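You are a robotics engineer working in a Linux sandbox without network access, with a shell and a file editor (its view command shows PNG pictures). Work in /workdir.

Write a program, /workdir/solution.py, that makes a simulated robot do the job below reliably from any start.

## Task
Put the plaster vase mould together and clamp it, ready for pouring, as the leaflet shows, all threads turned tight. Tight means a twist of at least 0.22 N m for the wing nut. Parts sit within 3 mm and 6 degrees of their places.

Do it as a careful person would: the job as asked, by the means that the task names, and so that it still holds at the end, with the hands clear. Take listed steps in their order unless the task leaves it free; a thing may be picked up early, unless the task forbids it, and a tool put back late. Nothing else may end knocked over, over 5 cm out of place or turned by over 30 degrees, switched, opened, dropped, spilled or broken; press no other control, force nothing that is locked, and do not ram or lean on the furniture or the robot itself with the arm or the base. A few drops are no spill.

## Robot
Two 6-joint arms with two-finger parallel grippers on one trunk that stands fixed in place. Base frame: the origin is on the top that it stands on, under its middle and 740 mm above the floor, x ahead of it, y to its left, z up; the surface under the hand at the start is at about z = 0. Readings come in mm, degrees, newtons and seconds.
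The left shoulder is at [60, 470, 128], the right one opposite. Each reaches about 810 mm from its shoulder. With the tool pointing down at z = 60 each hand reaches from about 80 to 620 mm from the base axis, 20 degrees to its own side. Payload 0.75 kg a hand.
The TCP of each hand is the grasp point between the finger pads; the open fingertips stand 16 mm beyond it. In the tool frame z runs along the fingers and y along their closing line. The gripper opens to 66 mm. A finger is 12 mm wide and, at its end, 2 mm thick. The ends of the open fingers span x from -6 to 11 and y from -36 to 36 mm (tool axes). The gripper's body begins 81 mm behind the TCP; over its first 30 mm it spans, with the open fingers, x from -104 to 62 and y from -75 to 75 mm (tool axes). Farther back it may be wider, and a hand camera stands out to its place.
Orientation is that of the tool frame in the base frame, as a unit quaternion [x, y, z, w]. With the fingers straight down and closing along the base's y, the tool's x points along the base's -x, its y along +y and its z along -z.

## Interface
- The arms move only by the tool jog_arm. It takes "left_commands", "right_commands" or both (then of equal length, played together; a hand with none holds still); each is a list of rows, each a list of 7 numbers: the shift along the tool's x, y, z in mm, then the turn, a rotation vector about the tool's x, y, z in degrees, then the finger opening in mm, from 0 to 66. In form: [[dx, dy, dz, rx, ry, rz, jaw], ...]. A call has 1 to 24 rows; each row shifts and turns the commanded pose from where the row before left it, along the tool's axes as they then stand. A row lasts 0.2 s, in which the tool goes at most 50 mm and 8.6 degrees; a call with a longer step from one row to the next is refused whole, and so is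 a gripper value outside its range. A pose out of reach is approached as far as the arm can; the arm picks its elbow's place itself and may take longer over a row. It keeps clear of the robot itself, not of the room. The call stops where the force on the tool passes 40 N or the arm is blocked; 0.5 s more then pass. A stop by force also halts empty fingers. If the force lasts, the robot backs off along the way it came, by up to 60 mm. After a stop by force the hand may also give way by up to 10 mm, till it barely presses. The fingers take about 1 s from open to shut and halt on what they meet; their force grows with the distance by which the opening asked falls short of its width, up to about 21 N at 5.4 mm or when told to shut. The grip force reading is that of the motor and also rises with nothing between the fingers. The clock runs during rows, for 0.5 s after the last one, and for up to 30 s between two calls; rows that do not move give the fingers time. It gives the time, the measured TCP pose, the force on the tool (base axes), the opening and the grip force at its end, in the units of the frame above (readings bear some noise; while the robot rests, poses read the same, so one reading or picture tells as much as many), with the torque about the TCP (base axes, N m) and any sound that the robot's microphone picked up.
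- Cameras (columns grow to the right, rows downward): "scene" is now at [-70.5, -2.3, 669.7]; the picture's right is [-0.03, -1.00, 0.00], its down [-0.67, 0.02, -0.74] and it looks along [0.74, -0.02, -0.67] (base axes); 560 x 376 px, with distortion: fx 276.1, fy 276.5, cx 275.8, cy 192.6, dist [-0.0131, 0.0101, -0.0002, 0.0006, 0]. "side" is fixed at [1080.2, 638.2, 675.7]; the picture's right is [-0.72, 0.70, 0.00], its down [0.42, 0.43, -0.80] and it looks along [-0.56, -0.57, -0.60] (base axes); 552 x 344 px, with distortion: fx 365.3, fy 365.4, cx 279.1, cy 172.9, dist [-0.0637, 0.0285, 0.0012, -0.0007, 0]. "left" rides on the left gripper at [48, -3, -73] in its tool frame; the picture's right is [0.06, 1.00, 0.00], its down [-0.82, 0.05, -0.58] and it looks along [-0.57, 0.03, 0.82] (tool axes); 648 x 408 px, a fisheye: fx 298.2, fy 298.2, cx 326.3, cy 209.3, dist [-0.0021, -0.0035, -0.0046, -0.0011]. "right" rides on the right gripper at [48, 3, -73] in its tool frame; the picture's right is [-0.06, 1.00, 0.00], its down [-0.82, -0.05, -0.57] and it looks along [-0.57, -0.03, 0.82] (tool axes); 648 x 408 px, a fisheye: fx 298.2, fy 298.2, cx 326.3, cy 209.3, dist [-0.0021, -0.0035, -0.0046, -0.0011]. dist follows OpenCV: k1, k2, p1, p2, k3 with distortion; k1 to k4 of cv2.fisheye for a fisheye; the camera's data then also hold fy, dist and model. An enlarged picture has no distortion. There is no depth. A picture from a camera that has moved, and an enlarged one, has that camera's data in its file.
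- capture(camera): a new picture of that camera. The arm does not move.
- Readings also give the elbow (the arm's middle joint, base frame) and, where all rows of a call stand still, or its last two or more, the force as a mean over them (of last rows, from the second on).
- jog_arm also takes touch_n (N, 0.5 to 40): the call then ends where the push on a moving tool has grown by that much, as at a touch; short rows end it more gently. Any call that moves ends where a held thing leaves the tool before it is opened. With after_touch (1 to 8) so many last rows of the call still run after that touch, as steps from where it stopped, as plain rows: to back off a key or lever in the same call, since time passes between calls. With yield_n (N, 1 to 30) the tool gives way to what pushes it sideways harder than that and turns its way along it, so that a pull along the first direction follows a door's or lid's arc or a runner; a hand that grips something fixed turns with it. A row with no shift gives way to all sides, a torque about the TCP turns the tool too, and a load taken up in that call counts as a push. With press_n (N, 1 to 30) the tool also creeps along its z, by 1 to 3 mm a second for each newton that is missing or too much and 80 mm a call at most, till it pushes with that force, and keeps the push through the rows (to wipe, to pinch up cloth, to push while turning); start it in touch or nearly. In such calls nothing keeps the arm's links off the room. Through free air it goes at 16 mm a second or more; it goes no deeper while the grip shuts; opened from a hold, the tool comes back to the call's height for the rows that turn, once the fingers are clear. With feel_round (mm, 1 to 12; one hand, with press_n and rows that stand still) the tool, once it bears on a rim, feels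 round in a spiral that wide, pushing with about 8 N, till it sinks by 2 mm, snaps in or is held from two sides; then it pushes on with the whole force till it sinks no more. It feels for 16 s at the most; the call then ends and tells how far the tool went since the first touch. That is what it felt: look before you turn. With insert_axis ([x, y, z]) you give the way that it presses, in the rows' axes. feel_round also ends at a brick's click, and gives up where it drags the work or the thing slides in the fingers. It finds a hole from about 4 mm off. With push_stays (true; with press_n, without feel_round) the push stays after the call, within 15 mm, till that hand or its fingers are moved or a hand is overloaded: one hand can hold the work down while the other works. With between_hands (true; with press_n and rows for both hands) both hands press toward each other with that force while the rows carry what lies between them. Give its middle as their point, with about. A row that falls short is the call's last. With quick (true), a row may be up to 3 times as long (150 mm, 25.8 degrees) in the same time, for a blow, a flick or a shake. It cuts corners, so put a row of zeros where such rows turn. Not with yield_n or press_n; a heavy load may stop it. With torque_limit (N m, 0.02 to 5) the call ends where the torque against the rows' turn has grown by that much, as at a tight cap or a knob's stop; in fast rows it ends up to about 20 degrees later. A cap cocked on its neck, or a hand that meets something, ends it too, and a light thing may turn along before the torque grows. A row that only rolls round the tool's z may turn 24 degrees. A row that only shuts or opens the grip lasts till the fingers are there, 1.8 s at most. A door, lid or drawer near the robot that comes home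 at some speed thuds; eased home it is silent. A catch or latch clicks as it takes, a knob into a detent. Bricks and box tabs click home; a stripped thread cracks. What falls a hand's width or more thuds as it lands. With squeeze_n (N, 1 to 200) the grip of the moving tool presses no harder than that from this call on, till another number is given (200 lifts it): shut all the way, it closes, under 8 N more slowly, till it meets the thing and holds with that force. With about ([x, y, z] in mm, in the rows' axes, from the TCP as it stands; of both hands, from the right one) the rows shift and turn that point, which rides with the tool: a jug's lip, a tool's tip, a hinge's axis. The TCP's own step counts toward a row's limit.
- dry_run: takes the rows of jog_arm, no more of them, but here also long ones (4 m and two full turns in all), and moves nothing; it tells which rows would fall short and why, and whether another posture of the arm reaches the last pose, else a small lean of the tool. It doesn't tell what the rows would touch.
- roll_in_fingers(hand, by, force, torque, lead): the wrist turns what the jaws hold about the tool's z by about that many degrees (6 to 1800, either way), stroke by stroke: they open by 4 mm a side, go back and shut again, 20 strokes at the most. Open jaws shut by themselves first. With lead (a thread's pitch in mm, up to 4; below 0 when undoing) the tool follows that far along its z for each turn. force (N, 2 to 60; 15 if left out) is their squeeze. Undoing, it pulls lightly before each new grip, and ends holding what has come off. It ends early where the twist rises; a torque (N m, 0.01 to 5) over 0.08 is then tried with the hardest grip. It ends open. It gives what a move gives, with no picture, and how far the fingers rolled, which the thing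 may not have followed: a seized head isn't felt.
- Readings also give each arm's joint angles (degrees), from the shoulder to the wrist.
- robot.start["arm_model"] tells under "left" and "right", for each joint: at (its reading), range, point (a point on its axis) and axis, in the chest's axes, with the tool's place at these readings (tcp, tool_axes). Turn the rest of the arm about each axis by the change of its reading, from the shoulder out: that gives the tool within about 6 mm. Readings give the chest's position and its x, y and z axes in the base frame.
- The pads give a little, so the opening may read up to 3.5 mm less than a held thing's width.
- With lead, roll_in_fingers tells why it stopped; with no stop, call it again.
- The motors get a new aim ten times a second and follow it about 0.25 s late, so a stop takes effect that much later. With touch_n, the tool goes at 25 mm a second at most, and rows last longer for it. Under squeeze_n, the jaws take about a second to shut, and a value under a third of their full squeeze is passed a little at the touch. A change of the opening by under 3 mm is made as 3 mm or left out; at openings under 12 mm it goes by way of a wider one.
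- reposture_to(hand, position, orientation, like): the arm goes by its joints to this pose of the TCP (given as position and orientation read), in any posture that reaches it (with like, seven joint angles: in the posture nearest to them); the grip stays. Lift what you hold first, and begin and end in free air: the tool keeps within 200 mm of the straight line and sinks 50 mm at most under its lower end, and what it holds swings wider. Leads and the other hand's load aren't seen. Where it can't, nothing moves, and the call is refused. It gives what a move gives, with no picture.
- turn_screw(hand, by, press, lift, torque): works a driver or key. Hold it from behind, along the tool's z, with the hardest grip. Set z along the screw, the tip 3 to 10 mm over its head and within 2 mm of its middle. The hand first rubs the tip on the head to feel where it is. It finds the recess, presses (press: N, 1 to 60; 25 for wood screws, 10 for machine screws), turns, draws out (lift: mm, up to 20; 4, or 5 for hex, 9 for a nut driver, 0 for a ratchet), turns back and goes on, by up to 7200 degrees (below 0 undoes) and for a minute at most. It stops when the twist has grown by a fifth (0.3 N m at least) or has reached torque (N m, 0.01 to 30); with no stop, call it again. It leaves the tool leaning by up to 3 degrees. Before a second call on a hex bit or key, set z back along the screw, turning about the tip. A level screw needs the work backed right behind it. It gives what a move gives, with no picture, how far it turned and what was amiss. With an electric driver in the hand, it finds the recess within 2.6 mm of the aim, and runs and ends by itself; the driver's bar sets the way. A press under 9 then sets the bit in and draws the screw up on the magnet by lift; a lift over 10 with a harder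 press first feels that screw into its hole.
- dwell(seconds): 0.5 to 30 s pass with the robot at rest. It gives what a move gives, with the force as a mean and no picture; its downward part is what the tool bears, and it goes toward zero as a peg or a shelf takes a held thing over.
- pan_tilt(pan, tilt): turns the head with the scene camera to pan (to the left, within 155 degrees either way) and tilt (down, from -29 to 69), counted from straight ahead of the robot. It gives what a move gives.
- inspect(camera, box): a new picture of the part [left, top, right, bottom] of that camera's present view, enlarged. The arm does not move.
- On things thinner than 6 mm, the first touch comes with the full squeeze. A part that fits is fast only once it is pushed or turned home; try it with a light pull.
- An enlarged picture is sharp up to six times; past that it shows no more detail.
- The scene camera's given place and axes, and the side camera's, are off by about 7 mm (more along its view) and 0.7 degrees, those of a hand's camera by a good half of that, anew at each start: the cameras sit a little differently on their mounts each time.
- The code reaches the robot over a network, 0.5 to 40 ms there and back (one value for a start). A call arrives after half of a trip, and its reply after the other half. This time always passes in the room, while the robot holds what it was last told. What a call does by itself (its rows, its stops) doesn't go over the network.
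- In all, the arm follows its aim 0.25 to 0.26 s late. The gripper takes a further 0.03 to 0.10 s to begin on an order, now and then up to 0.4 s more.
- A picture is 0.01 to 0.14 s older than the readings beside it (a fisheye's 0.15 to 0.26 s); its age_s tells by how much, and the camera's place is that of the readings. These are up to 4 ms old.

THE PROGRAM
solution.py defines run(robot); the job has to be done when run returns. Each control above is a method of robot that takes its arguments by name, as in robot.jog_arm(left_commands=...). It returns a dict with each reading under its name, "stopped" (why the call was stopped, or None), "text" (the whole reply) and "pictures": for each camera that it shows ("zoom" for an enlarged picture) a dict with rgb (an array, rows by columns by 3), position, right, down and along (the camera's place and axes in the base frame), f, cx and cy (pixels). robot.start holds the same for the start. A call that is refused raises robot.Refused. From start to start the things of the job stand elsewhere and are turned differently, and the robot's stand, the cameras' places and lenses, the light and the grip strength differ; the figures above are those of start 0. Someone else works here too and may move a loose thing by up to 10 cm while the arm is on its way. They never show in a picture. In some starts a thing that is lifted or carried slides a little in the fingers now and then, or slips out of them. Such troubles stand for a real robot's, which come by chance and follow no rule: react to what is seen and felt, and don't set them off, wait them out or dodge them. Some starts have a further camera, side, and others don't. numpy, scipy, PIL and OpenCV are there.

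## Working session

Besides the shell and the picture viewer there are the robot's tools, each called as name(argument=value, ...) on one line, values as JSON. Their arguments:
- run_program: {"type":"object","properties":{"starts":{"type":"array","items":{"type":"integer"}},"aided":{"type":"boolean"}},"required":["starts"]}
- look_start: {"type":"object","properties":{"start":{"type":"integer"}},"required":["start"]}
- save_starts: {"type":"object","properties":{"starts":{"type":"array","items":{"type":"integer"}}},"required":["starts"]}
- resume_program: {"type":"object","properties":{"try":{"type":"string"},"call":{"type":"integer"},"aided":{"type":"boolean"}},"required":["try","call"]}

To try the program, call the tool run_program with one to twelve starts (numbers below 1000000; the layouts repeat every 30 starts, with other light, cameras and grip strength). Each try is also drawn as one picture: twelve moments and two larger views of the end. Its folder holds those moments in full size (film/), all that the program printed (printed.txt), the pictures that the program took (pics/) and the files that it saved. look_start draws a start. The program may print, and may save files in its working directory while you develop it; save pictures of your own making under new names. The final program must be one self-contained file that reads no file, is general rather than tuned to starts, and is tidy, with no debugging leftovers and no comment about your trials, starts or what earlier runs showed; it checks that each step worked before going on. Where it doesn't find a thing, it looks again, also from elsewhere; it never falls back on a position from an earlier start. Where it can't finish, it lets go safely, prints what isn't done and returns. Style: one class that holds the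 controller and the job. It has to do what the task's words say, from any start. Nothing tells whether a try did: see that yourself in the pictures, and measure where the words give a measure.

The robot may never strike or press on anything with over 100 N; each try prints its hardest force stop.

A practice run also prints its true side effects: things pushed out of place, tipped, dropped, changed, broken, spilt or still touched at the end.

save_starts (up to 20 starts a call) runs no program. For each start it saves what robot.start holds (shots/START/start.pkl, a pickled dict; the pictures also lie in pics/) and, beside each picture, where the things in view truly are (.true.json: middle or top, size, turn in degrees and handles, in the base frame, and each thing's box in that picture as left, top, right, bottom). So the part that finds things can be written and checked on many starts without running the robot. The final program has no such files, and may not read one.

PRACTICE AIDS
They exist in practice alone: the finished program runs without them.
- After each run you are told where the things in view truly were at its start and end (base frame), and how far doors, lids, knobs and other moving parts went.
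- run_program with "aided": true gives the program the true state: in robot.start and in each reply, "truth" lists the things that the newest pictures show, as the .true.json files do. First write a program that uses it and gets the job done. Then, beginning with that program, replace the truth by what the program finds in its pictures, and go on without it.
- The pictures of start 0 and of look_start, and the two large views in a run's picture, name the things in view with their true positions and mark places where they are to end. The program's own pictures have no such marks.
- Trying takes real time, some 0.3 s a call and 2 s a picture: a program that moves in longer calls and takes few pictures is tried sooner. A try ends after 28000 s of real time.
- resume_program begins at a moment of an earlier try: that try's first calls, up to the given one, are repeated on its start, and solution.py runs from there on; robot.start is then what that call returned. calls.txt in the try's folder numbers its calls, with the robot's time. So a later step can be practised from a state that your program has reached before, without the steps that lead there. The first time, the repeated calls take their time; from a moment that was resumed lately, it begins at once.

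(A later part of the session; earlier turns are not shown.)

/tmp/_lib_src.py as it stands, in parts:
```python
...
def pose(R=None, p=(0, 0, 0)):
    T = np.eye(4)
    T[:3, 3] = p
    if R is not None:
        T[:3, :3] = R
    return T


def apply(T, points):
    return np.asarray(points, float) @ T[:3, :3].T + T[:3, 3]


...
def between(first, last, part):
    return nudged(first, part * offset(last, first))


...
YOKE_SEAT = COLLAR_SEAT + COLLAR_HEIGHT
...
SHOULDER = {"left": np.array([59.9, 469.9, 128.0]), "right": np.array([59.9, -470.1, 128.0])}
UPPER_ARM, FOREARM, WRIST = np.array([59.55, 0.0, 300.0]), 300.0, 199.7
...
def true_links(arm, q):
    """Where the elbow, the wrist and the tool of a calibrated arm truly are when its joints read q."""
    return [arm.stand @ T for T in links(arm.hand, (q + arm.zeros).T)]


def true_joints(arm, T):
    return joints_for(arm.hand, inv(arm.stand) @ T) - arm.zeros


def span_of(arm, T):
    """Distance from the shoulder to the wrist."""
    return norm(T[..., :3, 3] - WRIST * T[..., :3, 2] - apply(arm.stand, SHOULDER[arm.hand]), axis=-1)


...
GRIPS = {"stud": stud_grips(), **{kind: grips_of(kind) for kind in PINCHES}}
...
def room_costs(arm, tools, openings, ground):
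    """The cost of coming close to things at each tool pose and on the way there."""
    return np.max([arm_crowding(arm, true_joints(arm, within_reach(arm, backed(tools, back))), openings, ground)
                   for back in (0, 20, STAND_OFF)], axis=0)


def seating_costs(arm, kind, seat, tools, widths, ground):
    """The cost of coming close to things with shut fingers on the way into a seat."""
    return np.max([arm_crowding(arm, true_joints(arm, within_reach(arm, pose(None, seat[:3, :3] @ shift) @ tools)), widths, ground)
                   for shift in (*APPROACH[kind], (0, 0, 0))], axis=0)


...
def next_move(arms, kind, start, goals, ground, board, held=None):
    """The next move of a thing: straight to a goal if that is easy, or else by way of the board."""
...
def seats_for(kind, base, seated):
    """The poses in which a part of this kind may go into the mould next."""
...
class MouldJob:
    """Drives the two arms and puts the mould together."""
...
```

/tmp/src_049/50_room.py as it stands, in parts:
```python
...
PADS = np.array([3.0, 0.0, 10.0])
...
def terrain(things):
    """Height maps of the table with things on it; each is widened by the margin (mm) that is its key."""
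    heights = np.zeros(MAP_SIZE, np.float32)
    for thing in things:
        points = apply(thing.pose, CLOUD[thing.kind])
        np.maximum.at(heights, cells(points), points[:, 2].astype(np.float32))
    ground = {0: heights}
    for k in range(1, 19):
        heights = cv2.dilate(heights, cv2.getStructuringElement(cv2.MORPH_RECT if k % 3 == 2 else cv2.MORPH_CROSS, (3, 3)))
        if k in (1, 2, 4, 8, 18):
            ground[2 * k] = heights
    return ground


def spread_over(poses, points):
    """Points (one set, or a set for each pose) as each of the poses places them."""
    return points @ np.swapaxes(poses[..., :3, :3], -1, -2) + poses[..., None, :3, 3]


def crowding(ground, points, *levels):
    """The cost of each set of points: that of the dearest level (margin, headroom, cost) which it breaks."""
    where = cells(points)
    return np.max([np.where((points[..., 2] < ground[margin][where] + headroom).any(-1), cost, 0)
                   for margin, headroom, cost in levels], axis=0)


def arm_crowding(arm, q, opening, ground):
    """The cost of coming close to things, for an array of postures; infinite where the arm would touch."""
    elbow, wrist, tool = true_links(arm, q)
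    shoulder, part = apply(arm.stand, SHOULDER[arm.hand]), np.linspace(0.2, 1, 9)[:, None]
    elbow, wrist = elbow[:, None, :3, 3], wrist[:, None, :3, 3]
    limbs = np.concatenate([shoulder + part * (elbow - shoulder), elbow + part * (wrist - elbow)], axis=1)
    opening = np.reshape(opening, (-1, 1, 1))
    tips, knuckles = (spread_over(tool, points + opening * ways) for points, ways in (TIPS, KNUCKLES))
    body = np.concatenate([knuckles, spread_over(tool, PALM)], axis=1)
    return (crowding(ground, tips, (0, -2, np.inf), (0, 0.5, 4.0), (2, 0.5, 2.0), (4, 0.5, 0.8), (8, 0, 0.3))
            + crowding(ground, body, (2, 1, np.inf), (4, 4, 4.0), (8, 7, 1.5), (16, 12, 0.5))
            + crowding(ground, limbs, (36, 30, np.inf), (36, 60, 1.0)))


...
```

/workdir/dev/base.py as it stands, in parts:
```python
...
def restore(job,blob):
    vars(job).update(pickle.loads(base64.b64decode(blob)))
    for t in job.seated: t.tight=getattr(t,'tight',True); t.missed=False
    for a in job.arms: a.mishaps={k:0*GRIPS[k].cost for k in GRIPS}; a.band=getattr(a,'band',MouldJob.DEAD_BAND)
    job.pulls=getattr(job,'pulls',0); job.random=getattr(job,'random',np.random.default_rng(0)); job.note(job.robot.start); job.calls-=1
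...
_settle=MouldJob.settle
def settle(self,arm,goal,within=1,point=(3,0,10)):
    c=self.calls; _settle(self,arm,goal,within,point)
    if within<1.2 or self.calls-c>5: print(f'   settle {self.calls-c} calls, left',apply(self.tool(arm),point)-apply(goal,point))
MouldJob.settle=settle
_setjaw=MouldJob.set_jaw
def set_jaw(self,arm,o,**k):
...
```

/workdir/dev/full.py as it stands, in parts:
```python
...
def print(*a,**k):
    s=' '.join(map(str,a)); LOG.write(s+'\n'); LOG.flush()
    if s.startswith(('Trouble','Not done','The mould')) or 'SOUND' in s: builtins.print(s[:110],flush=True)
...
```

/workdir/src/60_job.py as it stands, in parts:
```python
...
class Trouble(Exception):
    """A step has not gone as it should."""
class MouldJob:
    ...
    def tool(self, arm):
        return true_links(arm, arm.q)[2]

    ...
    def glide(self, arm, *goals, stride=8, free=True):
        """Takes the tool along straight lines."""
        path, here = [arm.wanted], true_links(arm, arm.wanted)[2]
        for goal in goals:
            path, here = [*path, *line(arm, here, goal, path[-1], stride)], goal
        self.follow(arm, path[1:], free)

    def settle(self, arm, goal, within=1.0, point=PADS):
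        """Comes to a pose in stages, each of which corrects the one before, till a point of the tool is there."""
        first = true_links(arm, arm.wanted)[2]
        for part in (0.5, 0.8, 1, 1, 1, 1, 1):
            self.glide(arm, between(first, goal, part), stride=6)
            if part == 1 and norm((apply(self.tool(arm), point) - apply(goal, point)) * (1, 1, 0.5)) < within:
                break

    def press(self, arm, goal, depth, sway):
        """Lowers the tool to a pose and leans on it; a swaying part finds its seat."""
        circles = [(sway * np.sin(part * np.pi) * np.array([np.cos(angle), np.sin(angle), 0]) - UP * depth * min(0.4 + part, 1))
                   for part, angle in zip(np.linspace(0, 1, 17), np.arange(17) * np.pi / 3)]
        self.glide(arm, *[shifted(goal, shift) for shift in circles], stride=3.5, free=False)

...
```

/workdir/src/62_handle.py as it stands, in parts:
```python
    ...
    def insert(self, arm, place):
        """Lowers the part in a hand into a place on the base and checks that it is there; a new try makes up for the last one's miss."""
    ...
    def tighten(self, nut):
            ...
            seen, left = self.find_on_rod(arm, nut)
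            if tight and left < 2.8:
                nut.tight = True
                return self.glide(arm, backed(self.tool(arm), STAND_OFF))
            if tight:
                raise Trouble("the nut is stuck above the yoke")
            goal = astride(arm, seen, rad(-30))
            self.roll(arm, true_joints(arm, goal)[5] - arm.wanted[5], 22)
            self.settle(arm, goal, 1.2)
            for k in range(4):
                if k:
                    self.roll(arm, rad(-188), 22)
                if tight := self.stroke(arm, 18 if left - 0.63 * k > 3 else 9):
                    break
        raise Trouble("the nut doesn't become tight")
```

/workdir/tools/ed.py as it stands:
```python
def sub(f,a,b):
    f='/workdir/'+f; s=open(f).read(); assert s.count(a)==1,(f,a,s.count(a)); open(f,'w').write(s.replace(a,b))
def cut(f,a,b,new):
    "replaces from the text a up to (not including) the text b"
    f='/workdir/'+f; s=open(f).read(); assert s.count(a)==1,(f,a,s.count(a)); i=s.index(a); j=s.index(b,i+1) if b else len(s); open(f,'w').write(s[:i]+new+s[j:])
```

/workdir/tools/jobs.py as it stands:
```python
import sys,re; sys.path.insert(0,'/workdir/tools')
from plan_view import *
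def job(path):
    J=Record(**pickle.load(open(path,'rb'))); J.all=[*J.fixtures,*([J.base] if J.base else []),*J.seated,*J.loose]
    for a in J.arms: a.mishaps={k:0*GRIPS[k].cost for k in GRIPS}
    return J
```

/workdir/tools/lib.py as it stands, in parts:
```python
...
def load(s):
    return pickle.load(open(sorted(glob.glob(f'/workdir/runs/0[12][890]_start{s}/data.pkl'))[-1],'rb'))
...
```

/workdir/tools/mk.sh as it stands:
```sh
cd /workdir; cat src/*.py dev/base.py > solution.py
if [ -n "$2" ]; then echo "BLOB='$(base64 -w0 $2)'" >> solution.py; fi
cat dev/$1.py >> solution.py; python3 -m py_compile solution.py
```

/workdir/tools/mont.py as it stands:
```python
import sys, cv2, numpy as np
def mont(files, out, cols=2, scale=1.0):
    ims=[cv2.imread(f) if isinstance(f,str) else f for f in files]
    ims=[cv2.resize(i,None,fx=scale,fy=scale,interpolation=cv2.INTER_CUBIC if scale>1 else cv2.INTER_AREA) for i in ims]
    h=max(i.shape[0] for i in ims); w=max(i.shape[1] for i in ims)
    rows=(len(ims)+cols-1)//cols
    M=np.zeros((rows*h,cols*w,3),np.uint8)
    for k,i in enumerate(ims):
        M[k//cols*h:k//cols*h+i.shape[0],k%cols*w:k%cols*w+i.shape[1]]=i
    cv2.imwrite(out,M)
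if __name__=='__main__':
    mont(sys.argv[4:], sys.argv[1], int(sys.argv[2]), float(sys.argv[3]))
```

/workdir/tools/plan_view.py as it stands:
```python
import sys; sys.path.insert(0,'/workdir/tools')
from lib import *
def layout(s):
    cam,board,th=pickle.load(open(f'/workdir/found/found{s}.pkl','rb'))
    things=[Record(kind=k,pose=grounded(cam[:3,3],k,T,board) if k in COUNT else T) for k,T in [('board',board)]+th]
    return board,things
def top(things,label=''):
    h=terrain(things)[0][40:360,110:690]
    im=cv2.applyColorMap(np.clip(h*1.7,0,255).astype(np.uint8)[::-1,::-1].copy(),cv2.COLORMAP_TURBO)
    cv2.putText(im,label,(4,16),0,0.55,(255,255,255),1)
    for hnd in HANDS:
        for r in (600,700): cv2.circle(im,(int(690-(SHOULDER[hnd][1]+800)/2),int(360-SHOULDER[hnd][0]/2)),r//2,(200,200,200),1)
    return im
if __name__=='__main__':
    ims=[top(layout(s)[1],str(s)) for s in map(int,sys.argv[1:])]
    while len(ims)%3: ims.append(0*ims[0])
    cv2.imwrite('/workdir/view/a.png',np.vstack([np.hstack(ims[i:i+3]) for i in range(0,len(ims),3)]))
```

View /workdir/view/a.png

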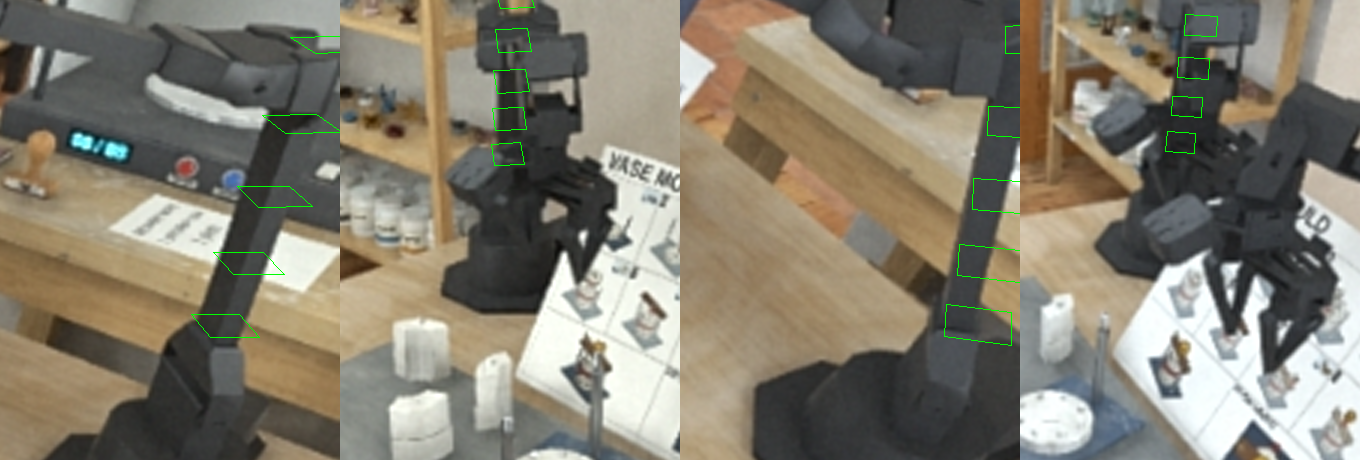

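```bash
cd /workdir && python3 - <<'E'
import sys; sys.path.insert(0,'tools')
from ed import *
sub('src/50_room.py','(1, 2, 4, 8, 18)','(1, 2, 4, 8, 12, 18)')
sub('src/50_room.py','''    shoulder, part = apply(arm.stand, SHOULDER[arm.hand]), np.linspace(0.2, 1, 9)[:, None]
    elbow, wrist = elbow[:, None, :3, 3], wrist[:, None, :3, 3]
    limbs = np.concatenate([shoulder + part * (elbow - shoulder), elbow + part * (wrist - elbow)], axis=1)
''','''    upper_arm = spread_over(elbow, np.linspace((0, 0, 60), (0, 0, UPPER_ARM[2]), 12) - UPPER_ARM)
    forearm = spread_over(wrist, np.linspace((-FOREARM, 0, 0), (0, 0, 0), 10))
''')
sub('src/50_room.py','''            + crowding(ground, limbs, (36, 30, np.inf), (36, 60, 1.0)))''','''            + crowding(ground, upper_arm, (24, 15, np.inf), (36, 30, 1.0)) + crowding(ground, forearm, (36, 30, np.inf), (36, 60, 1.0)))''')
cut('src/60_job.py','    def settle','    def press','''    def settle(self, arm, goal, within=1.0, point=PADS):
        """Comes to a pose in stages, each of which corrects the one before; gives how far a point of the tool is off in the end."""
        first = true_links(arm, arm.wanted)[2]
        for k, part in enumerate((0.5, 0.8, 1, 1, 1, 1, 1, 1)):
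            self.glide(arm, between(first, goal, part), stride=6)
            miss = norm((apply(self.tool(arm), point) - apply(goal, point)) * (1, 1, 0.5))
            if part == 1 and miss < within * max(1, k / 4):
                break
        return miss

''')
sub('src/62_handle.py','''            self.settle(arm, goal, 1.2)
            for k in range(4):
''','''            if self.settle(arm, goal, 1.2) > 4:
                raise Trouble("the fingers don't get round the nut")
            for k in range(4):
''')
E
cat > /tmp/b.py <<'E'
import sys,re; sys.path.insert(0,'tools')
from jobs import *
J=job(f'runs/049_start59/cp_10.pkl')
nut=[t for t in J.loose if t.kind=='nut'][0]
ground=terrain([t for t in J.all if t is not nut]); goals=seats_for('nut',J.base.pose,J.seated)
G=GRIPS['nut']; arm=J.arms[1]
for T in goals.poses[:2]:
    tools=T@G.tool[G.seats]; print(room_costs(arm,tools,G.opening[G.seats],ground),seating_costs(arm,'nut',T,tools,G.width[G.seats],ground))
m=next_move(J.arms,'nut',nut.pose,goals,ground,J.board); print(m and (m.cost,m.count))
E
python3 /tmp/b.py; sed -n '/def stroke/,$p' src/62_handle.py | head -20; sed -n 345,375p runs/049_start41/log.txt | cut -c1-100
```

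```text
[1. 1.] [1.8 1.8]
[1. 1.] [1.8 1.8]
(np.float32(18.011644), 2)
    def stroke(self, arm, step):
        """Turns a nut by its wings as far as the wrist goes; tells whether it has become tight."""
        self.set_jaw(arm, self.BETWEEN_WINGS)
        self.roll(arm, rad(4), 3)
        friction, tight = arm.moment[2], False
        while not tight and arm.wanted[5] < self.STROKE_END - rad(5):
            if self.roll(arm, self.STROKE_END - arm.wanted[5], step, torque_limit=0.12):
                for _ in range(8):
                    self.roll(arm, rad(4), 3)
                    if tight := arm.moment[2] - friction > self.TIGHT:
                        break
        self.roll(arm, rad(-12), 7)
        self.set_jaw(arm, self.CLEAR_OF_WINGS)
        return tight

    def find_on_rod(self, arm, nut):
        """Measures a nut's height and turn on its rod; gives its pose as the hand's camera sees it, and the way left to the yoke."""
        view = self.look_over_mould(arm, nut)
        base, place = self.find_mould(view), inv(self.base.pose) @ nut.pose
        guesses = [base @ raised(place, z) @ yawed(rad(a)) for a in range(0, 180, 10) for z in (0, -2.5)]
   roll q 105 M 0.21 False
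   roll q 109 M 0.26 False
   roll q 113 M 0.28 False
   roll q 117 M 0.30 False
   roll q 121 M 0.20 False
   roll q 125 M 0.20 False
   roll q -71 M 0.34 False
   STOPPED stopped in row 5 (right hand): the torque grew by the amount asked; the commanded pose is
   roll q -34 M -0.09 True
   roll q -31 M 0.10 False
   roll q -27 M 0.20 False
   roll q -23 M 0.35 False
   roll q -19 M 0.40 False
   roll q -16 M 0.59 False
   roll q -12 M 0.56 False
   roll q -8 M 0.54 False
   roll q -4 M 0.54 False
   v116 base score 0.09 share 0.12 moved [-0.1 -0.6 -0.   0.  -0.   0. ]
Trouble: the mould isn't where it was.
CHECKPOINT 10 call 1001
   v117 mould score 0.22 share 0.49 moved [-0.2  0.1 -0.  -0.   0.   0.6]
   v117 mould score 0.69 share 0.50 moved [5.6 0.4 0.  0.  0.  3. ]
   v117 mould score 0.69 share 0.50 moved [2.6 1.1 0.  0.  0.  3. ]
   v117 mould score 0.69 share 0.50 moved [3.3 1.3 0.  0.  0.  3. ]
   v117 mould score 0.70 share 0.50 moved [ 3.3  1.3  0.   0.  -0.  -5. ]
   v117 mould score 0.63 share 0.49 moved [ 5.4  0.3  0.   0.   0.  -4.7]
   v117 mould score 0.57 share 0.49 moved [ 2.6 -3.7 -0.   0.  -0.  -3.9]
   v117 funnel score 0.33 share 0.70 moved [ 8.4  5.6 -1.   0.7  0.3 -4.6]
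   new fu(388,389,-0/5)
[1616] tighten nut
   v118 base score 0.87 share 0.20 moved [-0.   1.3  0.4 -0.   0.  -0.1]
```

```bash
cd /workdir && for r in runs/04[179]_*; do echo -n "$r: "; grep -B1 "roll q" $r/log.txt | grep "roll q -[6-7][0-9] M" | awk '{printf "%s ", $5}'; echo; done | cut -c1-220
```

```text
runs/041_start1: 0.12 0.10 0.09 0.10 0.13 0.13 0.12 0.13 
runs/041_start13: 0.08 0.11 0.07 0.10 0.11 0.09 0.08 0.16 
runs/041_start2: 0.12 0.14 0.12 0.16 0.11 0.12 0.12 0.12 
runs/041_start22: 0.10 0.12 0.07 0.11 0.10 0.08 0.08 0.12 0.15 0.14 0.12 0.09 0.12 0.11 0.11 0.12 
runs/041_start24: 0.14 0.11 0.03 0.12 0.10 0.08 0.13 0.06 
runs/041_start6: 0.08 0.11 0.07 0.08 0.10 0.10 0.11 0.07 
runs/047_start32: 
runs/047_start39: 0.15 0.09 0.08 0.11 0.09 0.13 0.10 0.07 0.10 0.11 0.10 0.11 0.06 0.11 0.12 -0.01 
runs/047_start43: 0.10 0.11 0.11 0.10 0.10 0.13 0.08 0.13 0.11 0.11 0.10 0.10 0.12 0.11 0.10 0.14 
runs/047_start48: 0.07 0.07 0.13 0.10 0.10 0.12 0.11 0.11 0.07 0.16 0.14 0.11 0.10 0.13 0.07 0.12 0.10 0.07 
runs/049_start34: 0.01 0.06 0.10 0.11 0.11 0.08 0.07 0.10 0.08 0.08 0.11 0.10 0.14 0.14 0.09 0.11 0.12 
runs/049_start36: 0.08 0.05 0.09 0.07 0.10 0.05 0.06 0.13 0.11 0.06 0.11 0.10 0.10 0.08 0.09 0.10 
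runs/049_start41: 0.12 0.09 0.10 0.03 0.12 0.08 0.08 0.07 0.10 0.09 0.08 0.09 0.10 0.10 0.07 0.05 0.34 
runs/049_start54: 
runs/049_start59: 0.08 0.07 0.08 0.09 0.09 0.12 0.06 0.09 
runs/049_start62: 0.07 0.11 0.07 0.10 0.10 0.13 0.06 0.12 0.08 0.10 0.11 0.12 0.10 0.12 0.16 0.13 
```

```bash
cd /workdir && python3 - <<'E'
import sys; sys.path.insert(0,'tools')
from ed import *
sub('src/62_handle.py','friction, tight = arm.moment[2], False','friction, tight = np.clip(arm.moment[2], 0.06, 0.16), False')
s=open('dev/base.py').read()
s=s.replace("c=self.calls; _settle(self,arm,goal,within,point)","c=self.calls; r=_settle(self,arm,goal,within,point)").replace("apply(self.tool(arm),point)-apply(goal,point))\n","apply(self.tool(arm),point)-apply(goal,point))\n    return r\n")
open('dev/base.py','w').write(s)
E
grep -n -A4 "^def settle" dev/base.py; sh tools/mk.sh full; rm -rf /tmp/src_053; cp -r src /tmp/src_053; python3 -m pyflakes solution.py 2>/dev/null | head
```

```text
62:def settle(self,arm,goal,within=1,point=(3,0,10)):
63-    c=self.calls; r=_settle(self,arm,goal,within,point)
64-    if within<1.2 or self.calls-c>5: print(f'   settle {self.calls-c} calls, left',apply(self.tool(arm),point)-apply(goal,point))
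65-    return r
66-MouldJob.settle=settle
```

run_program(starts=[84,89,35,42,47,51])

```text
start 84: the program ran to its end; ended at 1229 s after 816 calls; force stops 0; side effects: none; picture: runs/053_start84/film.png
truly, at the start (base frame, mm): mould base middle [398.0, -213.0, 81.0], turned 97.0 degrees; plaster mould side middle [541.0, -169.0, 50.0], turned -105.0 degrees; plaster mould side middle [611.0, -359.0, 50.0], turned -40.0 degrees; plaster mould side middle [441.0, -372.0, 50.0], turned 98.0 degrees; plaster mould side middle [614.0, -78.0, 50.0], turned 43.0 degrees; mould hoop middle [575.0, 226.0, 20.0], turned -169.0 degrees; plaster mould collar middle [530.0, 369.0, 21.0], turned -9.0 degrees; wooden yoke middle [327.0, 238.0, 29.0], turned 91.0 degrees; slip funnel middle [411.0, 314.0, 41.0], turned 91.0 degrees; wing nut middle [420.0, 217.0, 21.0], turned 159.0 degrees; wing nut middle [592.0, 40.0, 21.0], turned -149.0 degrees; vase mould leaflet middle [164.0, -36.0, 133.0], turned 89.0 degrees; mould ware board middle [457.0, -30.0, 16.0], turned 91.0 degrees
truly, at the end (base frame, mm): mould base middle [357.0, 2.0, 81.0], turned 95.0 degrees; plaster mould side middle [324.0, -1.0, 78.0], turned -175.0 degrees; plaster mould side middle [390.0, 4.0, 78.0], turned 5.0 degrees; plaster mould side middle [360.0, -32.0, 78.0], turned -85.0 degrees; plaster mould side middle [354.0, 35.0, 78.0], turned 94.0 degrees; mould hoop middle [356.0, 0.0, 80.0], turned -85.0 degrees; plaster mould collar middle [357.0, 1.0, 119.0], turned 95.0 degrees; wooden yoke middle [357.0, 1.0, 133.0], turned -85.0 degrees; slip funnel middle [357.0, 1.0, 147.0], turned -175.0 degrees; wing nut middle [363.0, -76.0, 149.0], turned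 -179.0 degrees; wing nut middle [351.0, 80.0, 149.0], turned 80.0 degrees
The mould is together and clamped.

start 89: the program ran to its end; ended at 1427 s after 944 calls; force stops 0; side effects: none; picture: runs/053_start89/film.png
truly, at the start (base frame, mm): mould base middle [413.0, -94.0, 81.0], turned 153.0 degrees; plaster mould side middle [495.0, -284.0, 50.0], turned 147.0 degrees; plaster mould side middle [614.0, -179.0, 50.0], turned 52.0 degrees; plaster mould side middle [447.0, -475.0, 50.0], turned 24.0 degrees; plaster mould side middle [361.0, -454.0, 50.0], turned -45.0 degrees; mould hoop middle [582.0, 76.0, 20.0], turned 89.0 degrees; plaster mould collar middle [605.0, 255.0, 21.0], turned -154.0 degrees; wooden yoke middle [326.0, 189.0, 29.0], turned 90.0 degrees; slip funnel middle [464.0, 325.0, 39.0], turned 38.0 degrees; wing nut middle [397.0, 79.0, 21.0], turned 30.0 degrees; wing nut middle [416.0, 166.0, 21.0], turned -45.0 degrees; vase mould leaflet middle [166.0, -138.0, 133.0], turned 91.0 degrees; mould ware board middle [451.0, -81.0, 16.0], turned 90.0 degrees
truly, at the end (base frame, mm): mould base middle [402.0, -24.0, 81.0], turned 100.0 degrees; plaster mould side middle [396.0, 9.0, 78.0], turned 100.0 degrees; plaster mould side middle [369.0, -30.0, 78.0], turned -170.0 degrees; plaster mould side middle [408.0, -57.0, 78.0], turned -80.0 degrees; plaster mould side middle [435.0, -18.0, 78.0], turned 10.0 degrees; mould hoop middle [403.0, -25.0, 80.0], turned 101.0 degrees; plaster mould collar middle [402.0, -24.0, 119.0], turned -170.0 degrees; wooden yoke middle [403.0, -25.0, 133.0], turned -80.0 degrees; slip funnel middle [402.0, -25.0, 147.0], turned 171.0 degrees; wing nut middle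 [388.0, 53.0, 149.0], turned -101.0 degrees; wing nut middle [416.0, -101.0, 149.0], turned 178.0 degrees
Trouble: the left arm was stopped: stopped in row 2 (left hand): the held thing left the tool; the commanded p
Trouble: the nut isn't where it was.
The mould is together and clamped.

start 35: the program ran to its end; ended at 1228 s after 814 calls; force stops 0; side effects: none; picture: runs/053_start35/film.png
truly, at the start (base frame, mm): mould base middle [418.0, -31.0, 81.0], turned 174.0 degrees; plaster mould side middle [304.0, -263.0, 50.0], turned -137.0 degrees; plaster mould side middle [587.0, -52.0, 50.0], turned -156.0 degrees; plaster mould side middle [399.0, -304.0, 50.0], turned 32.0 degrees; plaster mould side middle [375.0, -385.0, 50.0], turned -84.0 degrees; mould hoop middle [611.0, 187.0, 20.0], turned 30.0 degrees; plaster mould collar middle [565.0, 420.0, 21.0], turned -18.0 degrees; wooden yoke middle [336.0, 284.0, 29.0], turned 90.0 degrees; slip funnel middle [438.0, 283.0, 39.0], turned -13.0 degrees; wing nut middle [364.0, 442.0, 10.0], turned 32.0 degrees; wing nut middle [459.0, 158.0, 21.0], turned 1.0 degrees; vase mould leaflet middle [171.0, 43.0, 133.0], turned 88.0 degrees; mould ware board middle [463.0, 15.0, 16.0], turned 90.0 degrees
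truly, at the end (base frame, mm): mould base middle [387.0, -21.0, 81.0], turned 96.0 degrees; plaster mould side middle [391.0, -54.0, 78.0], turned -84.0 degrees; plaster mould side middle [354.0, -25.0, 78.0], turned -174.0 degrees; plaster mould side middle [420.0, -17.0, 78.0], turned 6.0 degrees; plaster mould side middle [383.0, 12.0, 78.0], turned 96.0 degrees; mould hoop middle [387.0, -22.0, 80.0], turned 97.0 degrees; plaster mould collar middle [387.0, -21.0, 119.0], turned -174.0 degrees; wooden yoke middle [387.0, -21.0, 133.0], turned -84.0 degrees; slip funnel middle [387.0, -21.0, 147.0], turned 80.0 degrees; wing nut middle [395.0, -98.0, 149.0], turned 179.0 degrees; wing nut middle [379.0, 57.0, 149.0], turned 79.0 degrees
Trouble: the left arm was stopped: stopped in row 4 (left hand): the held thing left the tool; the commanded p
The mould is together and clamped.

start 42: the program ran to its end; ended at 1358 s after 897 calls; force stops 0; side effects: none; picture: runs/053_start42/film.png
truly, at the start (base frame, mm): mould base middle [424.0, -54.0, 81.0], turned -155.0 degrees; plaster mould side middle [597.0, -109.0, 50.0], turned -84.0 degrees; plaster mould side middle [407.0, -207.0, 50.0], turned 112.0 degrees; plaster mould side middle [513.0, -400.0, 50.0], turned -50.0 degrees; plaster mould side middle [411.0, -391.0, 50.0], turned -61.0 degrees; mould hoop middle [587.0, 150.0, 20.0], turned 37.0 degrees; plaster mould collar middle [602.0, 343.0, 21.0], turned -107.0 degrees; wooden yoke middle [340.0, 258.0, 29.0], turned 89.0 degrees; slip funnel middle [427.0, 331.0, 41.0], turned 89.0 degrees; wing nut middle [408.0, 101.0, 21.0], turned -81.0 degrees; wing nut middle [436.0, 415.0, 9.0], turned -10.0 degrees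; vase mould leaflet middle [163.0, 38.0, 133.0], turned 88.0 degrees; mould ware board middle [459.0, -15.0, 16.0], turned 89.0 degrees
truly, at the end (base frame, mm): mould base middle [396.0, 15.0, 81.0], turned -99.0 degrees; plaster mould side middle [363.0, 19.0, 78.0], turned 171.0 degrees; plaster mould side middle [429.0, 10.0, 78.0], turned -8.0 degrees; plaster mould side middle [392.0, -18.0, 78.0], turned -98.0 degrees; plaster mould side middle [401.0, 47.0, 78.0], turned 82.0 degrees; mould hoop middle [397.0, 14.0, 80.0], turned 81.0 degrees; plaster mould collar middle [397.0, 14.0, 119.0], turned -98.0 degrees; wooden yoke middle [395.0, 15.0, 133.0], turned -99.0 degrees; slip funnel middle [396.0, 15.0, 147.0], turned -158.0 degrees; wing nut middle [408.0, 92.0, 149.0], turned -96.0 degrees; wing nut middle [384.0, -62.0, 149.0], turned -177.0 degrees
Trouble: the right arm was stopped: stopped in row 6 (right hand): the held thing left the tool; the commanded
The mould is together and clamped.

start 47: the program ran to its end; ended at 712 s after 542 calls; force stops 1, the hardest at 326 N; side effects: mould side broken; mould collar broken; picture: runs/053_start47/film.png
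truly, at the start (base frame, mm): mould base middle [399.0, -100.0, 81.0], turned -86.0 degrees; plaster mould side middle [598.0, -416.0, 50.0], turned -54.0 degrees; plaster mould side middle [502.0, -352.0, 50.0], turned -129.0 degrees; plaster mould side middle [576.0, -73.0, 50.0], turned 65.0 degrees; plaster mould side middle [362.0, -308.0, 50.0], turned 34.0 degrees; mould hoop middle [586.0, 37.0, 20.0], turned -95.0 degrees; plaster mould collar middle [576.0, 286.0, 21.0], turned 147.0 degrees; wooden yoke middle [332.0, 200.0, 29.0], turned 90.0 degrees; slip funnel middle [410.0, 316.0, 39.0], turned 110.0 degrees; wing nut middle [475.0, 132.0, 21.0], turned -1.0 degrees; wing nut middle [386.0, 38.0, 21.0], turned 22.0 degrees; vase mould leaflet middle [172.0, -86.0, 133.0], turned 88.0 degrees; mould ware board middle [458.0, -70.0, 16.0], turned 90.0 degrees
truly, at the end (base frame, mm): mould base middle [391.0, -52.0, 81.0], turned -78.0 degrees; plaster mould side middle [1497.0, -9950.0, -60702.0], turned -166.0 degrees; plaster mould side middle [409.0, -97.0, 80.0], turned -80.0 degrees; plaster mould side middle [386.0, -35.0, 82.0], turned 120.0 degrees; plaster mould side middle [430.0, -50.0, 82.0], turned 20.0 degrees; mould hoop middle [403.0, -64.0, 87.0], turned 119.0 degrees; plaster mould collar middle [-2504.0, -9949.0, -60731.0], turned 104.0 degrees; wooden yoke middle [508.0, -98.0, 28.0], turned 64.0 degrees; slip funnel middle [409.0, 304.0, 39.0], turned 110.0 degrees; wing nut middle [473.0, 125.0, 20.0], turned 0.0 degrees; wing nut middle [503.0, 281.0, 23.0], turned 60.0 degrees
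Trouble: the right arm was stopped: stopped in row 5 (right hand): the held thing left the tool; the commanded
   SOUND crash, crash, thud
Trouble: the left arm was stopped: stopped in row 2 (left hand): the force on the tool passed its limit at 326
Trouble: no yoke is within reach.
Trouble: no yoke is within reach.
Trouble: no yoke is within reach.
Trouble: no yoke is within reach.
Trouble: no yoke is within reach.
Trouble: no yoke is within reach.
Trouble: no yoke is within reach.
Trouble: no yoke is within reach.
Trouble: no yoke is within reach.
Not done: yoke, nut, nut, funnel.

start 51: the program ran to its end; ended at 1342 s after 880 calls; force stops 0; side effects: none; picture: runs/053_start51/film.png
truly, at the start (base frame, mm): mould base middle [377.0, -80.0, 81.0], turned 90.0 degrees; plaster mould side middle [538.0, -442.0, 50.0], turned -38.0 degrees; plaster mould side middle [606.0, -130.0, 50.0], turned -167.0 degrees; plaster mould side middle [387.0, -429.0, 50.0], turned -76.0 degrees; plaster mould side middle [611.0, -297.0, 50.0], turned -100.0 degrees; mould hoop middle [517.0, 134.0, 20.0], turned -89.0 degrees; plaster mould collar middle [556.0, 314.0, 21.0], turned -40.0 degrees; wooden yoke middle [339.0, 217.0, 29.0], turned 89.0 degrees; slip funnel middle [425.0, 291.0, 41.0], turned 89.0 degrees; wing nut middle [324.0, 58.0, 21.0], turned 150.0 degrees; wing nut middle [397.0, 106.0, 21.0], turned -73.0 degrees; vase mould leaflet middle [162.0, 18.0, 133.0], turned 91.0 degrees; mould ware board middle [461.0, -54.0, 16.0], turned 89.0 degrees
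truly, at the end (base frame, mm): mould base middle [371.0, -42.0, 81.0], turned 95.0 degrees; plaster mould side middle [404.0, -40.0, 78.0], turned 5.0 degrees; plaster mould side middle [369.0, -9.0, 78.0], turned 95.0 degrees; plaster mould side middle [374.0, -76.0, 78.0], turned -86.0 degrees; plaster mould side middle [338.0, -45.0, 78.0], turned -175.0 degrees; mould hoop middle [371.0, -43.0, 80.0], turned -85.0 degrees; plaster mould collar middle [371.0, -43.0, 119.0], turned -176.0 degrees; wooden yoke middle [371.0, -43.0, 133.0], turned -85.0 degrees; slip funnel middle [372.0, -43.0, 147.0], turned -143.0 degrees; wing nut middle [365.0, 36.0, 149.0], turned -108.0 degrees; wing nut middle [377.0, -120.0, 149.0], turned -176.0 degrees
Trouble: the nut isn't seen in the hand.
The mould is together and clamped.
```

```bash
cd /workdir && sed -n '/fit_part collar/,$p' runs/053_start47/log.txt | cut -c1-200 | head -50; tail -n +395 runs/053_start47/calls.txt | head -0; grep -n "CHECKPOINT" runs/053_start47/log.txt
```

```text
[603] fit_part collar
   plan collar left cost 1.0 n1 lean 15/15 s0 w26 at [-24.  25.  20.] from [576. 286.] t0 r0 to [385. -29. 110.] t0 0.3s
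   plan collar left cost 1.0 n1 lean 15/15 s0 w26 at [-24.  25.  20.] from [576. 286.] t0 r0 to [385. -29. 110.] t0 0.3s
   v56 collar score 0.80 share 0.83 moved [-0.1 -0.6  0.4  0.1 -0.3  0.4]
   closed 26.6 22.5
   v57 collar score 0.73 share 0.69 moved [-0.2  0.9 -0.1 -0.1 -0.2  0.2]
   plan collar left cost 0.9 n1 lean 15/15 s0 w26 at [-23.  24.  21.] from [574. 286.] t0 r-0 to [385. -29. 110.] t0 0.1s
   v58 collar score 0.72 share 0.69 moved [ 0.  -0.1 -0.1  0.  -0.  -0.1]
   v58 base score 0.78 share 0.26 moved [ 0.3 -0.4 -0.3  0.  -0.1  0. ]
   settle 5 calls, left [-0.1 -0.6  1.1]
   v59 collar score 0.70 share 0.69 moved [-0.1  0.   0.   0.2  0.5  0.2]
   v59 base score 0.72 share 0.31 moved [ 0.  -0.3 -0.2 -0.1  0.  -0.1]
   misfit 0.44 [ 1.1 -0.1 -0.7 -0.1 -0.4 -0.2]
   v60 base score 0.79 share 0.27 moved [ 0.5 -0.6  1.  -0.1 -0.1  0.1]
   v60 collar score 0.73 share 0.82 moved [ 0.2 -1.  -1.1 -0.  -0.2 -0.3]
   misfit 0.53 [ 1.  -0.1 -1.1  0.2 -0.1 -0.3]
CHECKPOINT 7 call 434
   v61 mould score 0.76 share 0.51 moved [-0.2 -0.2 -0.   0.  -0.   0.1]
[652] fit_part yoke
   plan yoke left cost 2.2 n1 lean 15/15 s0 w44 at [-35.   0.  19.] from [331. 200.] t0 r0 to [385. -29. 128.] t0 0.1s
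   plan yoke left cost 2.2 n1 lean 15/15 s0 w44 at [-35.   0.  19.] from [331. 200.] t0 r0 to [385. -29. 128.] t0 0.1s
   v62 yoke score 0.91 share 0.85 moved [ 1.  -1.  -0.5  0.1  0.1 -0.1]
   closed 43.2 22.2
   v63 yoke score 0.76 share 0.77 moved [ 0.2 -0.3  1.1 -0.2  0.7 -0.4]
   plan yoke left cost 2.0 n1 lean 16/15 s0 w44 at [-35.   0.  18.] from [332. 199.] t1 r0 to [385. -29. 128.] t0 0.0s
   v64 yoke score 0.88 share 0.76 moved [-0.   0.   0.  -0.1  0.2  0. ]
   v64 base score 0.96 share 0.03 moved [ 1.3  0.3 -0.2  0.  -0.   0.1]
   settle 3 calls, left [ 0.1  0.3 -0.7]
   STOPPED stopped in row 2 (left hand): the force on the tool passed its limit at 326 N (the readings are from after the stop); the commanded pose is now the measured one
   SOUND crash, crash, thud
Trouble: the left arm was stopped: stopped in row 2 (left hand): the force on the tool passed its limit at 326 N (the readings are from after the stop); the commanded pose is now the measured one.
CHECKPOINT 8 call 468
   v65 mould score 0.22 share 0.51 moved [ 0.2  0.6  0.   0.  -0.  -0.4]
   v65 mould score 0.36 share 0.51 moved [ 0.3  1.  -0.  -0.  -0.   0.8]
   v65 mould score 0.33 share 0.51 moved [ 1.8  0.   0.  -0.  -0.  -1.1]
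   v65 mould score 0.33 share 0.51 moved [ 1.  -0.1  0.   0.   0.  -2.6]
   v65 mould score 0.36 share 0.51 moved [-1.3 -0.4  0.  -0.   0.   0.8]
   v65 mould score 0.31 share 0.50 moved [-0.6 -0.   0.   0.  -0.   0.1]
   v65 mould score 0.32 share 0.51 moved [ 2.  -0.4  0.  -0.   0.  -1.5]
   v65 nut score 0.55 share 0.88 moved [ 1.4 -8.1  0.2  5.2 -2.1 -1.5]
   v65 yoke score 0.46 share 1.00 moved [  1.5  13.6   0.4  -0.2  -1.4 -88.9]
   v65 yoke score 0.60 share 1.00 moved [-15.6  11.3   2.   -1.8   1.7   5.3]
   new yo(308,564,-179/92)
[700] fit_part yoke
   plan yoke None 0.1s
Trouble: no yoke is within reach.
CHECKPOINT 9 call 478
   v66 mould score 0.23 share 0.51 moved [-0.4 -0.6 -0.  -0.  -0.   0.4]
   v66 mould score 0.34 share 0.51 moved [ 0.4  1.1 -0.  -0.  -0.   0.9]
   v66 mould score 0.32 share 0.51 moved [ 1.8  0.4  0.   0.   0.  -1. ]
39:CHECKPOINT 1 call 111
72:CHECKPOINT 2 call 206
92:CHECKPOINT 3 call 244
111:CHECKPOINT 4 call 286
129:CHECKPOINT 5 call 327
154:CHECKPOINT 6 call 395
172:CHECKPOINT 7 call 434
187:CHECKPOINT 8 call 468
202:CHECKPOINT 9 call 478
213:CHECKPOINT 10 call 486
225:CHECKPOINT 11 call 494
237:CHECKPOINT 12 call 502
249:CHECKPOINT 13 call 510
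261:CHECKPOINT 14 call 518
272:CHECKPOINT 15 call 526
283:CHECKPOINT 16 call 534
```

View /workdir/runs/053_start47/film.png

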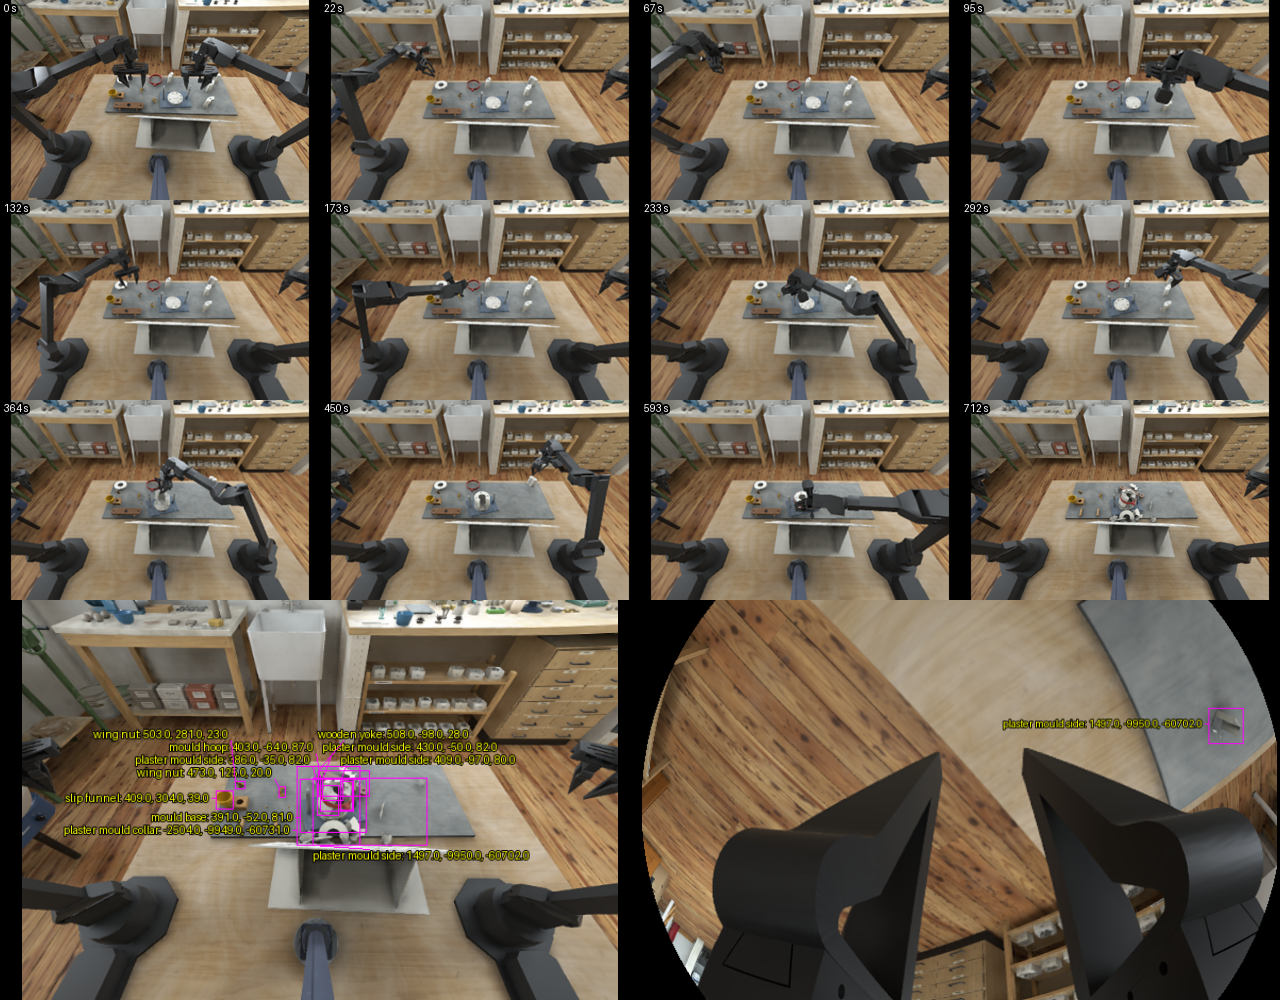

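```bash
cd /workdir && sed -n 450,468p runs/053_start47/calls.txt; cat runs/053_start47/printed.txt | head -5; python3 tools/mont.py view/a.png 2 0.9 runs/053_start47/v06[34].jpg; ls runs/053_start47/film | head -20; cat > /tmp/b.py <<'E'
import sys,re; sys.path.insert(0,'tools')
from jobs import *
d=pickle.load(open('runs/053_start47/v064.pkl','rb')); J=job('runs/053_start47/cp_7.pkl')
print(np.degrees(true_joints(J.arms[0],d['tool'])),span_of(J.arms[0],d['tool']))
E
python3 /tmp/b.py
```

```text
450 664.6 s jog_arm
451 665.7 s jog_arm
452 666.8 s jog_arm
453 668.0 s jog_arm
454 668.9 s jog_arm
455 670.5 s jog_arm
456 672.2 s jog_arm
457 673.3 s dwell
458 673.3 s inspect
459 678.9 s jog_arm
460 681.4 s jog_arm
461 682.4 s dwell
462 682.4 s inspect
463 683.7 s jog_arm
464 684.6 s jog_arm
465 685.5 s jog_arm
466 690.9 s jog_arm
467 692.0 s jog_arm
468 692.8 s reposture_to
Trouble: the right arm was stopped: stopped in row 5 (right hand): the held thing left the tool; the commanded
   SOUND crash, crash, thud
Trouble: the left arm was stopped: stopped in row 2 (left hand): the force on the tool passed its limit at 326
Trouble: no yoke is within reach.
Trouble: no yoke is within reach.
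00_0s.png
01_22s.png
02_67s.png
03_95s.png
04_132s.png
05_173s.png
06_233s.png
07_292s.png
08_364s.png
09_450s.png
10_593s.png
11_712s.png
[-53.26  35.05  49.86  -3.19  84.84  23.3 ] 572.629851786921
```

View /workdir/view/a.png

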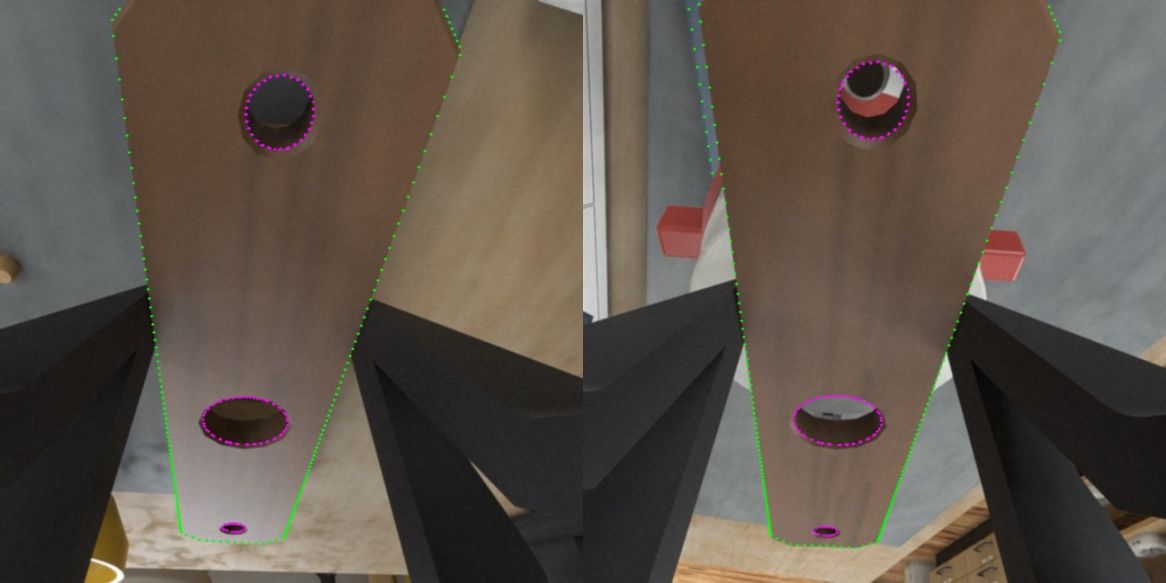

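```bash
cd /workdir && cat > dev/t20.py <<'E'
def run(robot):
    job=MouldJob(robot); restore(job,BLOB); arm=job.arms[0]
    print('tool',job.tool(arm)[:3,3],'force',robot.start['left_wrist_force'],'seat z',(job.base.pose@pose(None,(0,0,YOKE_SEAT+18)))[2,3])
    p=robot.capture(camera='left')['pictures']['left']['rgb']; cv2.imwrite('a.png',p[...,::-1])
    p=robot.inspect(camera='scene',box=[220,110,360,204])['pictures']['zoom']['rgb']; cv2.imwrite('b.png',p[...,::-1])
E
sh tools/mk.sh t20 runs/053_start47/cp_7.pkl; for r in runs/04[179]_* runs/053*; do echo -n "$r: "; sed -n '/fit_part yoke/,/CHECKPOINT/p' $r/log.txt | grep -o "misfit [0-9.]*" | tr '\n' ' '; echo; done
```

```text
runs/041_start1: misfit 0.27 misfit 0.22 
runs/041_start13: misfit 0.18 misfit 0.15 
runs/041_start2: misfit 0.40 misfit 0.24 
runs/041_start22: misfit 0.27 misfit 0.25 
runs/041_start24: misfit 0.36 misfit 0.31 
runs/041_start6: misfit 0.26 misfit 0.13 
runs/047_start32: 
runs/047_start39: misfit 0.15 misfit 0.35 
runs/047_start43: misfit 0.36 misfit 1.93 misfit 0.36 misfit 0.15 
runs/047_start48: misfit 0.66 misfit 0.43 
runs/049_start34: misfit 0.18 misfit 0.36 
runs/049_start36: misfit 0.57 misfit 0.26 
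runs/049_start41: misfit 0.48 misfit 0.56 
runs/049_start54: 
runs/049_start59: misfit 0.32 misfit 0.36 
runs/049_start62: misfit 0.32 misfit 0.42 
runs/053_start35: misfit 0.35 misfit 0.44 
runs/053_start42: misfit 0.61 misfit 0.62 
runs/053_start47: 
runs/053_start51: misfit 0.37 misfit 0.32 
runs/053_start84: misfit 0.26 misfit 0.26 
runs/053_start89: misfit 0.23 misfit 0.27 
```

resume_program(try="053_start47", call=466)

```text
start 47: the program ran to its end; ended at 691 s after 2 calls; force stops 0; side effects: mould side broken; mould collar broken; mould base is still touched; picture: runs/054_start47/film.png
truly, at the start (base frame, mm): mould base middle [399.0, -100.0, 81.0], turned -86.0 degrees; plaster mould side middle [598.0, -416.0, 50.0], turned -54.0 degrees; plaster mould side middle [502.0, -352.0, 50.0], turned -129.0 degrees; plaster mould side middle [576.0, -73.0, 50.0], turned 65.0 degrees; plaster mould side middle [362.0, -308.0, 50.0], turned 34.0 degrees; mould hoop middle [586.0, 37.0, 20.0], turned -95.0 degrees; plaster mould collar middle [576.0, 286.0, 21.0], turned 147.0 degrees; wooden yoke middle [332.0, 200.0, 29.0], turned 90.0 degrees; slip funnel middle [410.0, 316.0, 39.0], turned 110.0 degrees; wing nut middle [475.0, 132.0, 21.0], turned -1.0 degrees; wing nut middle [386.0, 38.0, 21.0], turned 22.0 degrees; vase mould leaflet middle [172.0, -86.0, 133.0], turned 88.0 degrees; mould ware board middle [458.0, -70.0, 16.0], turned 90.0 degrees
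truly, at the end (base frame, mm): mould base middle [385.0, -24.0, 81.0], turned -76.0 degrees; plaster mould side middle [352.0, -32.0, 78.0], turned -166.0 degrees; plaster mould side middle [393.0, -57.0, 78.0], turned -76.0 degrees; plaster mould side middle [376.0, 8.0, 78.0], turned 104.0 degrees; plaster mould side middle [418.0, -16.0, 78.0], turned 15.0 degrees; mould hoop middle [386.0, -24.0, 80.0], turned 105.0 degrees; plaster mould collar middle [385.0, -24.0, 119.0], turned 104.0 degrees; wooden yoke middle [386.0, -24.0, 134.0], turned -75.0 degrees; slip funnel middle [409.0, 320.0, 39.0], turned 109.0 degrees; wing nut middle [471.0, 137.0, 20.0], turned -1.0 degrees; wing nut middle [501.0, 292.0, 23.0], turned 59.0 degrees; mould ware board middle [456.0, -65.0, 16.0], turned 90.0 degrees; vase mould leaflet middle [172.0, -86.0, 133.0], turned 88.0 degrees
tool [376.4   4.2 145.8] force [-3.0, 5.6, 1.8] seat z 146.19999999999996
```

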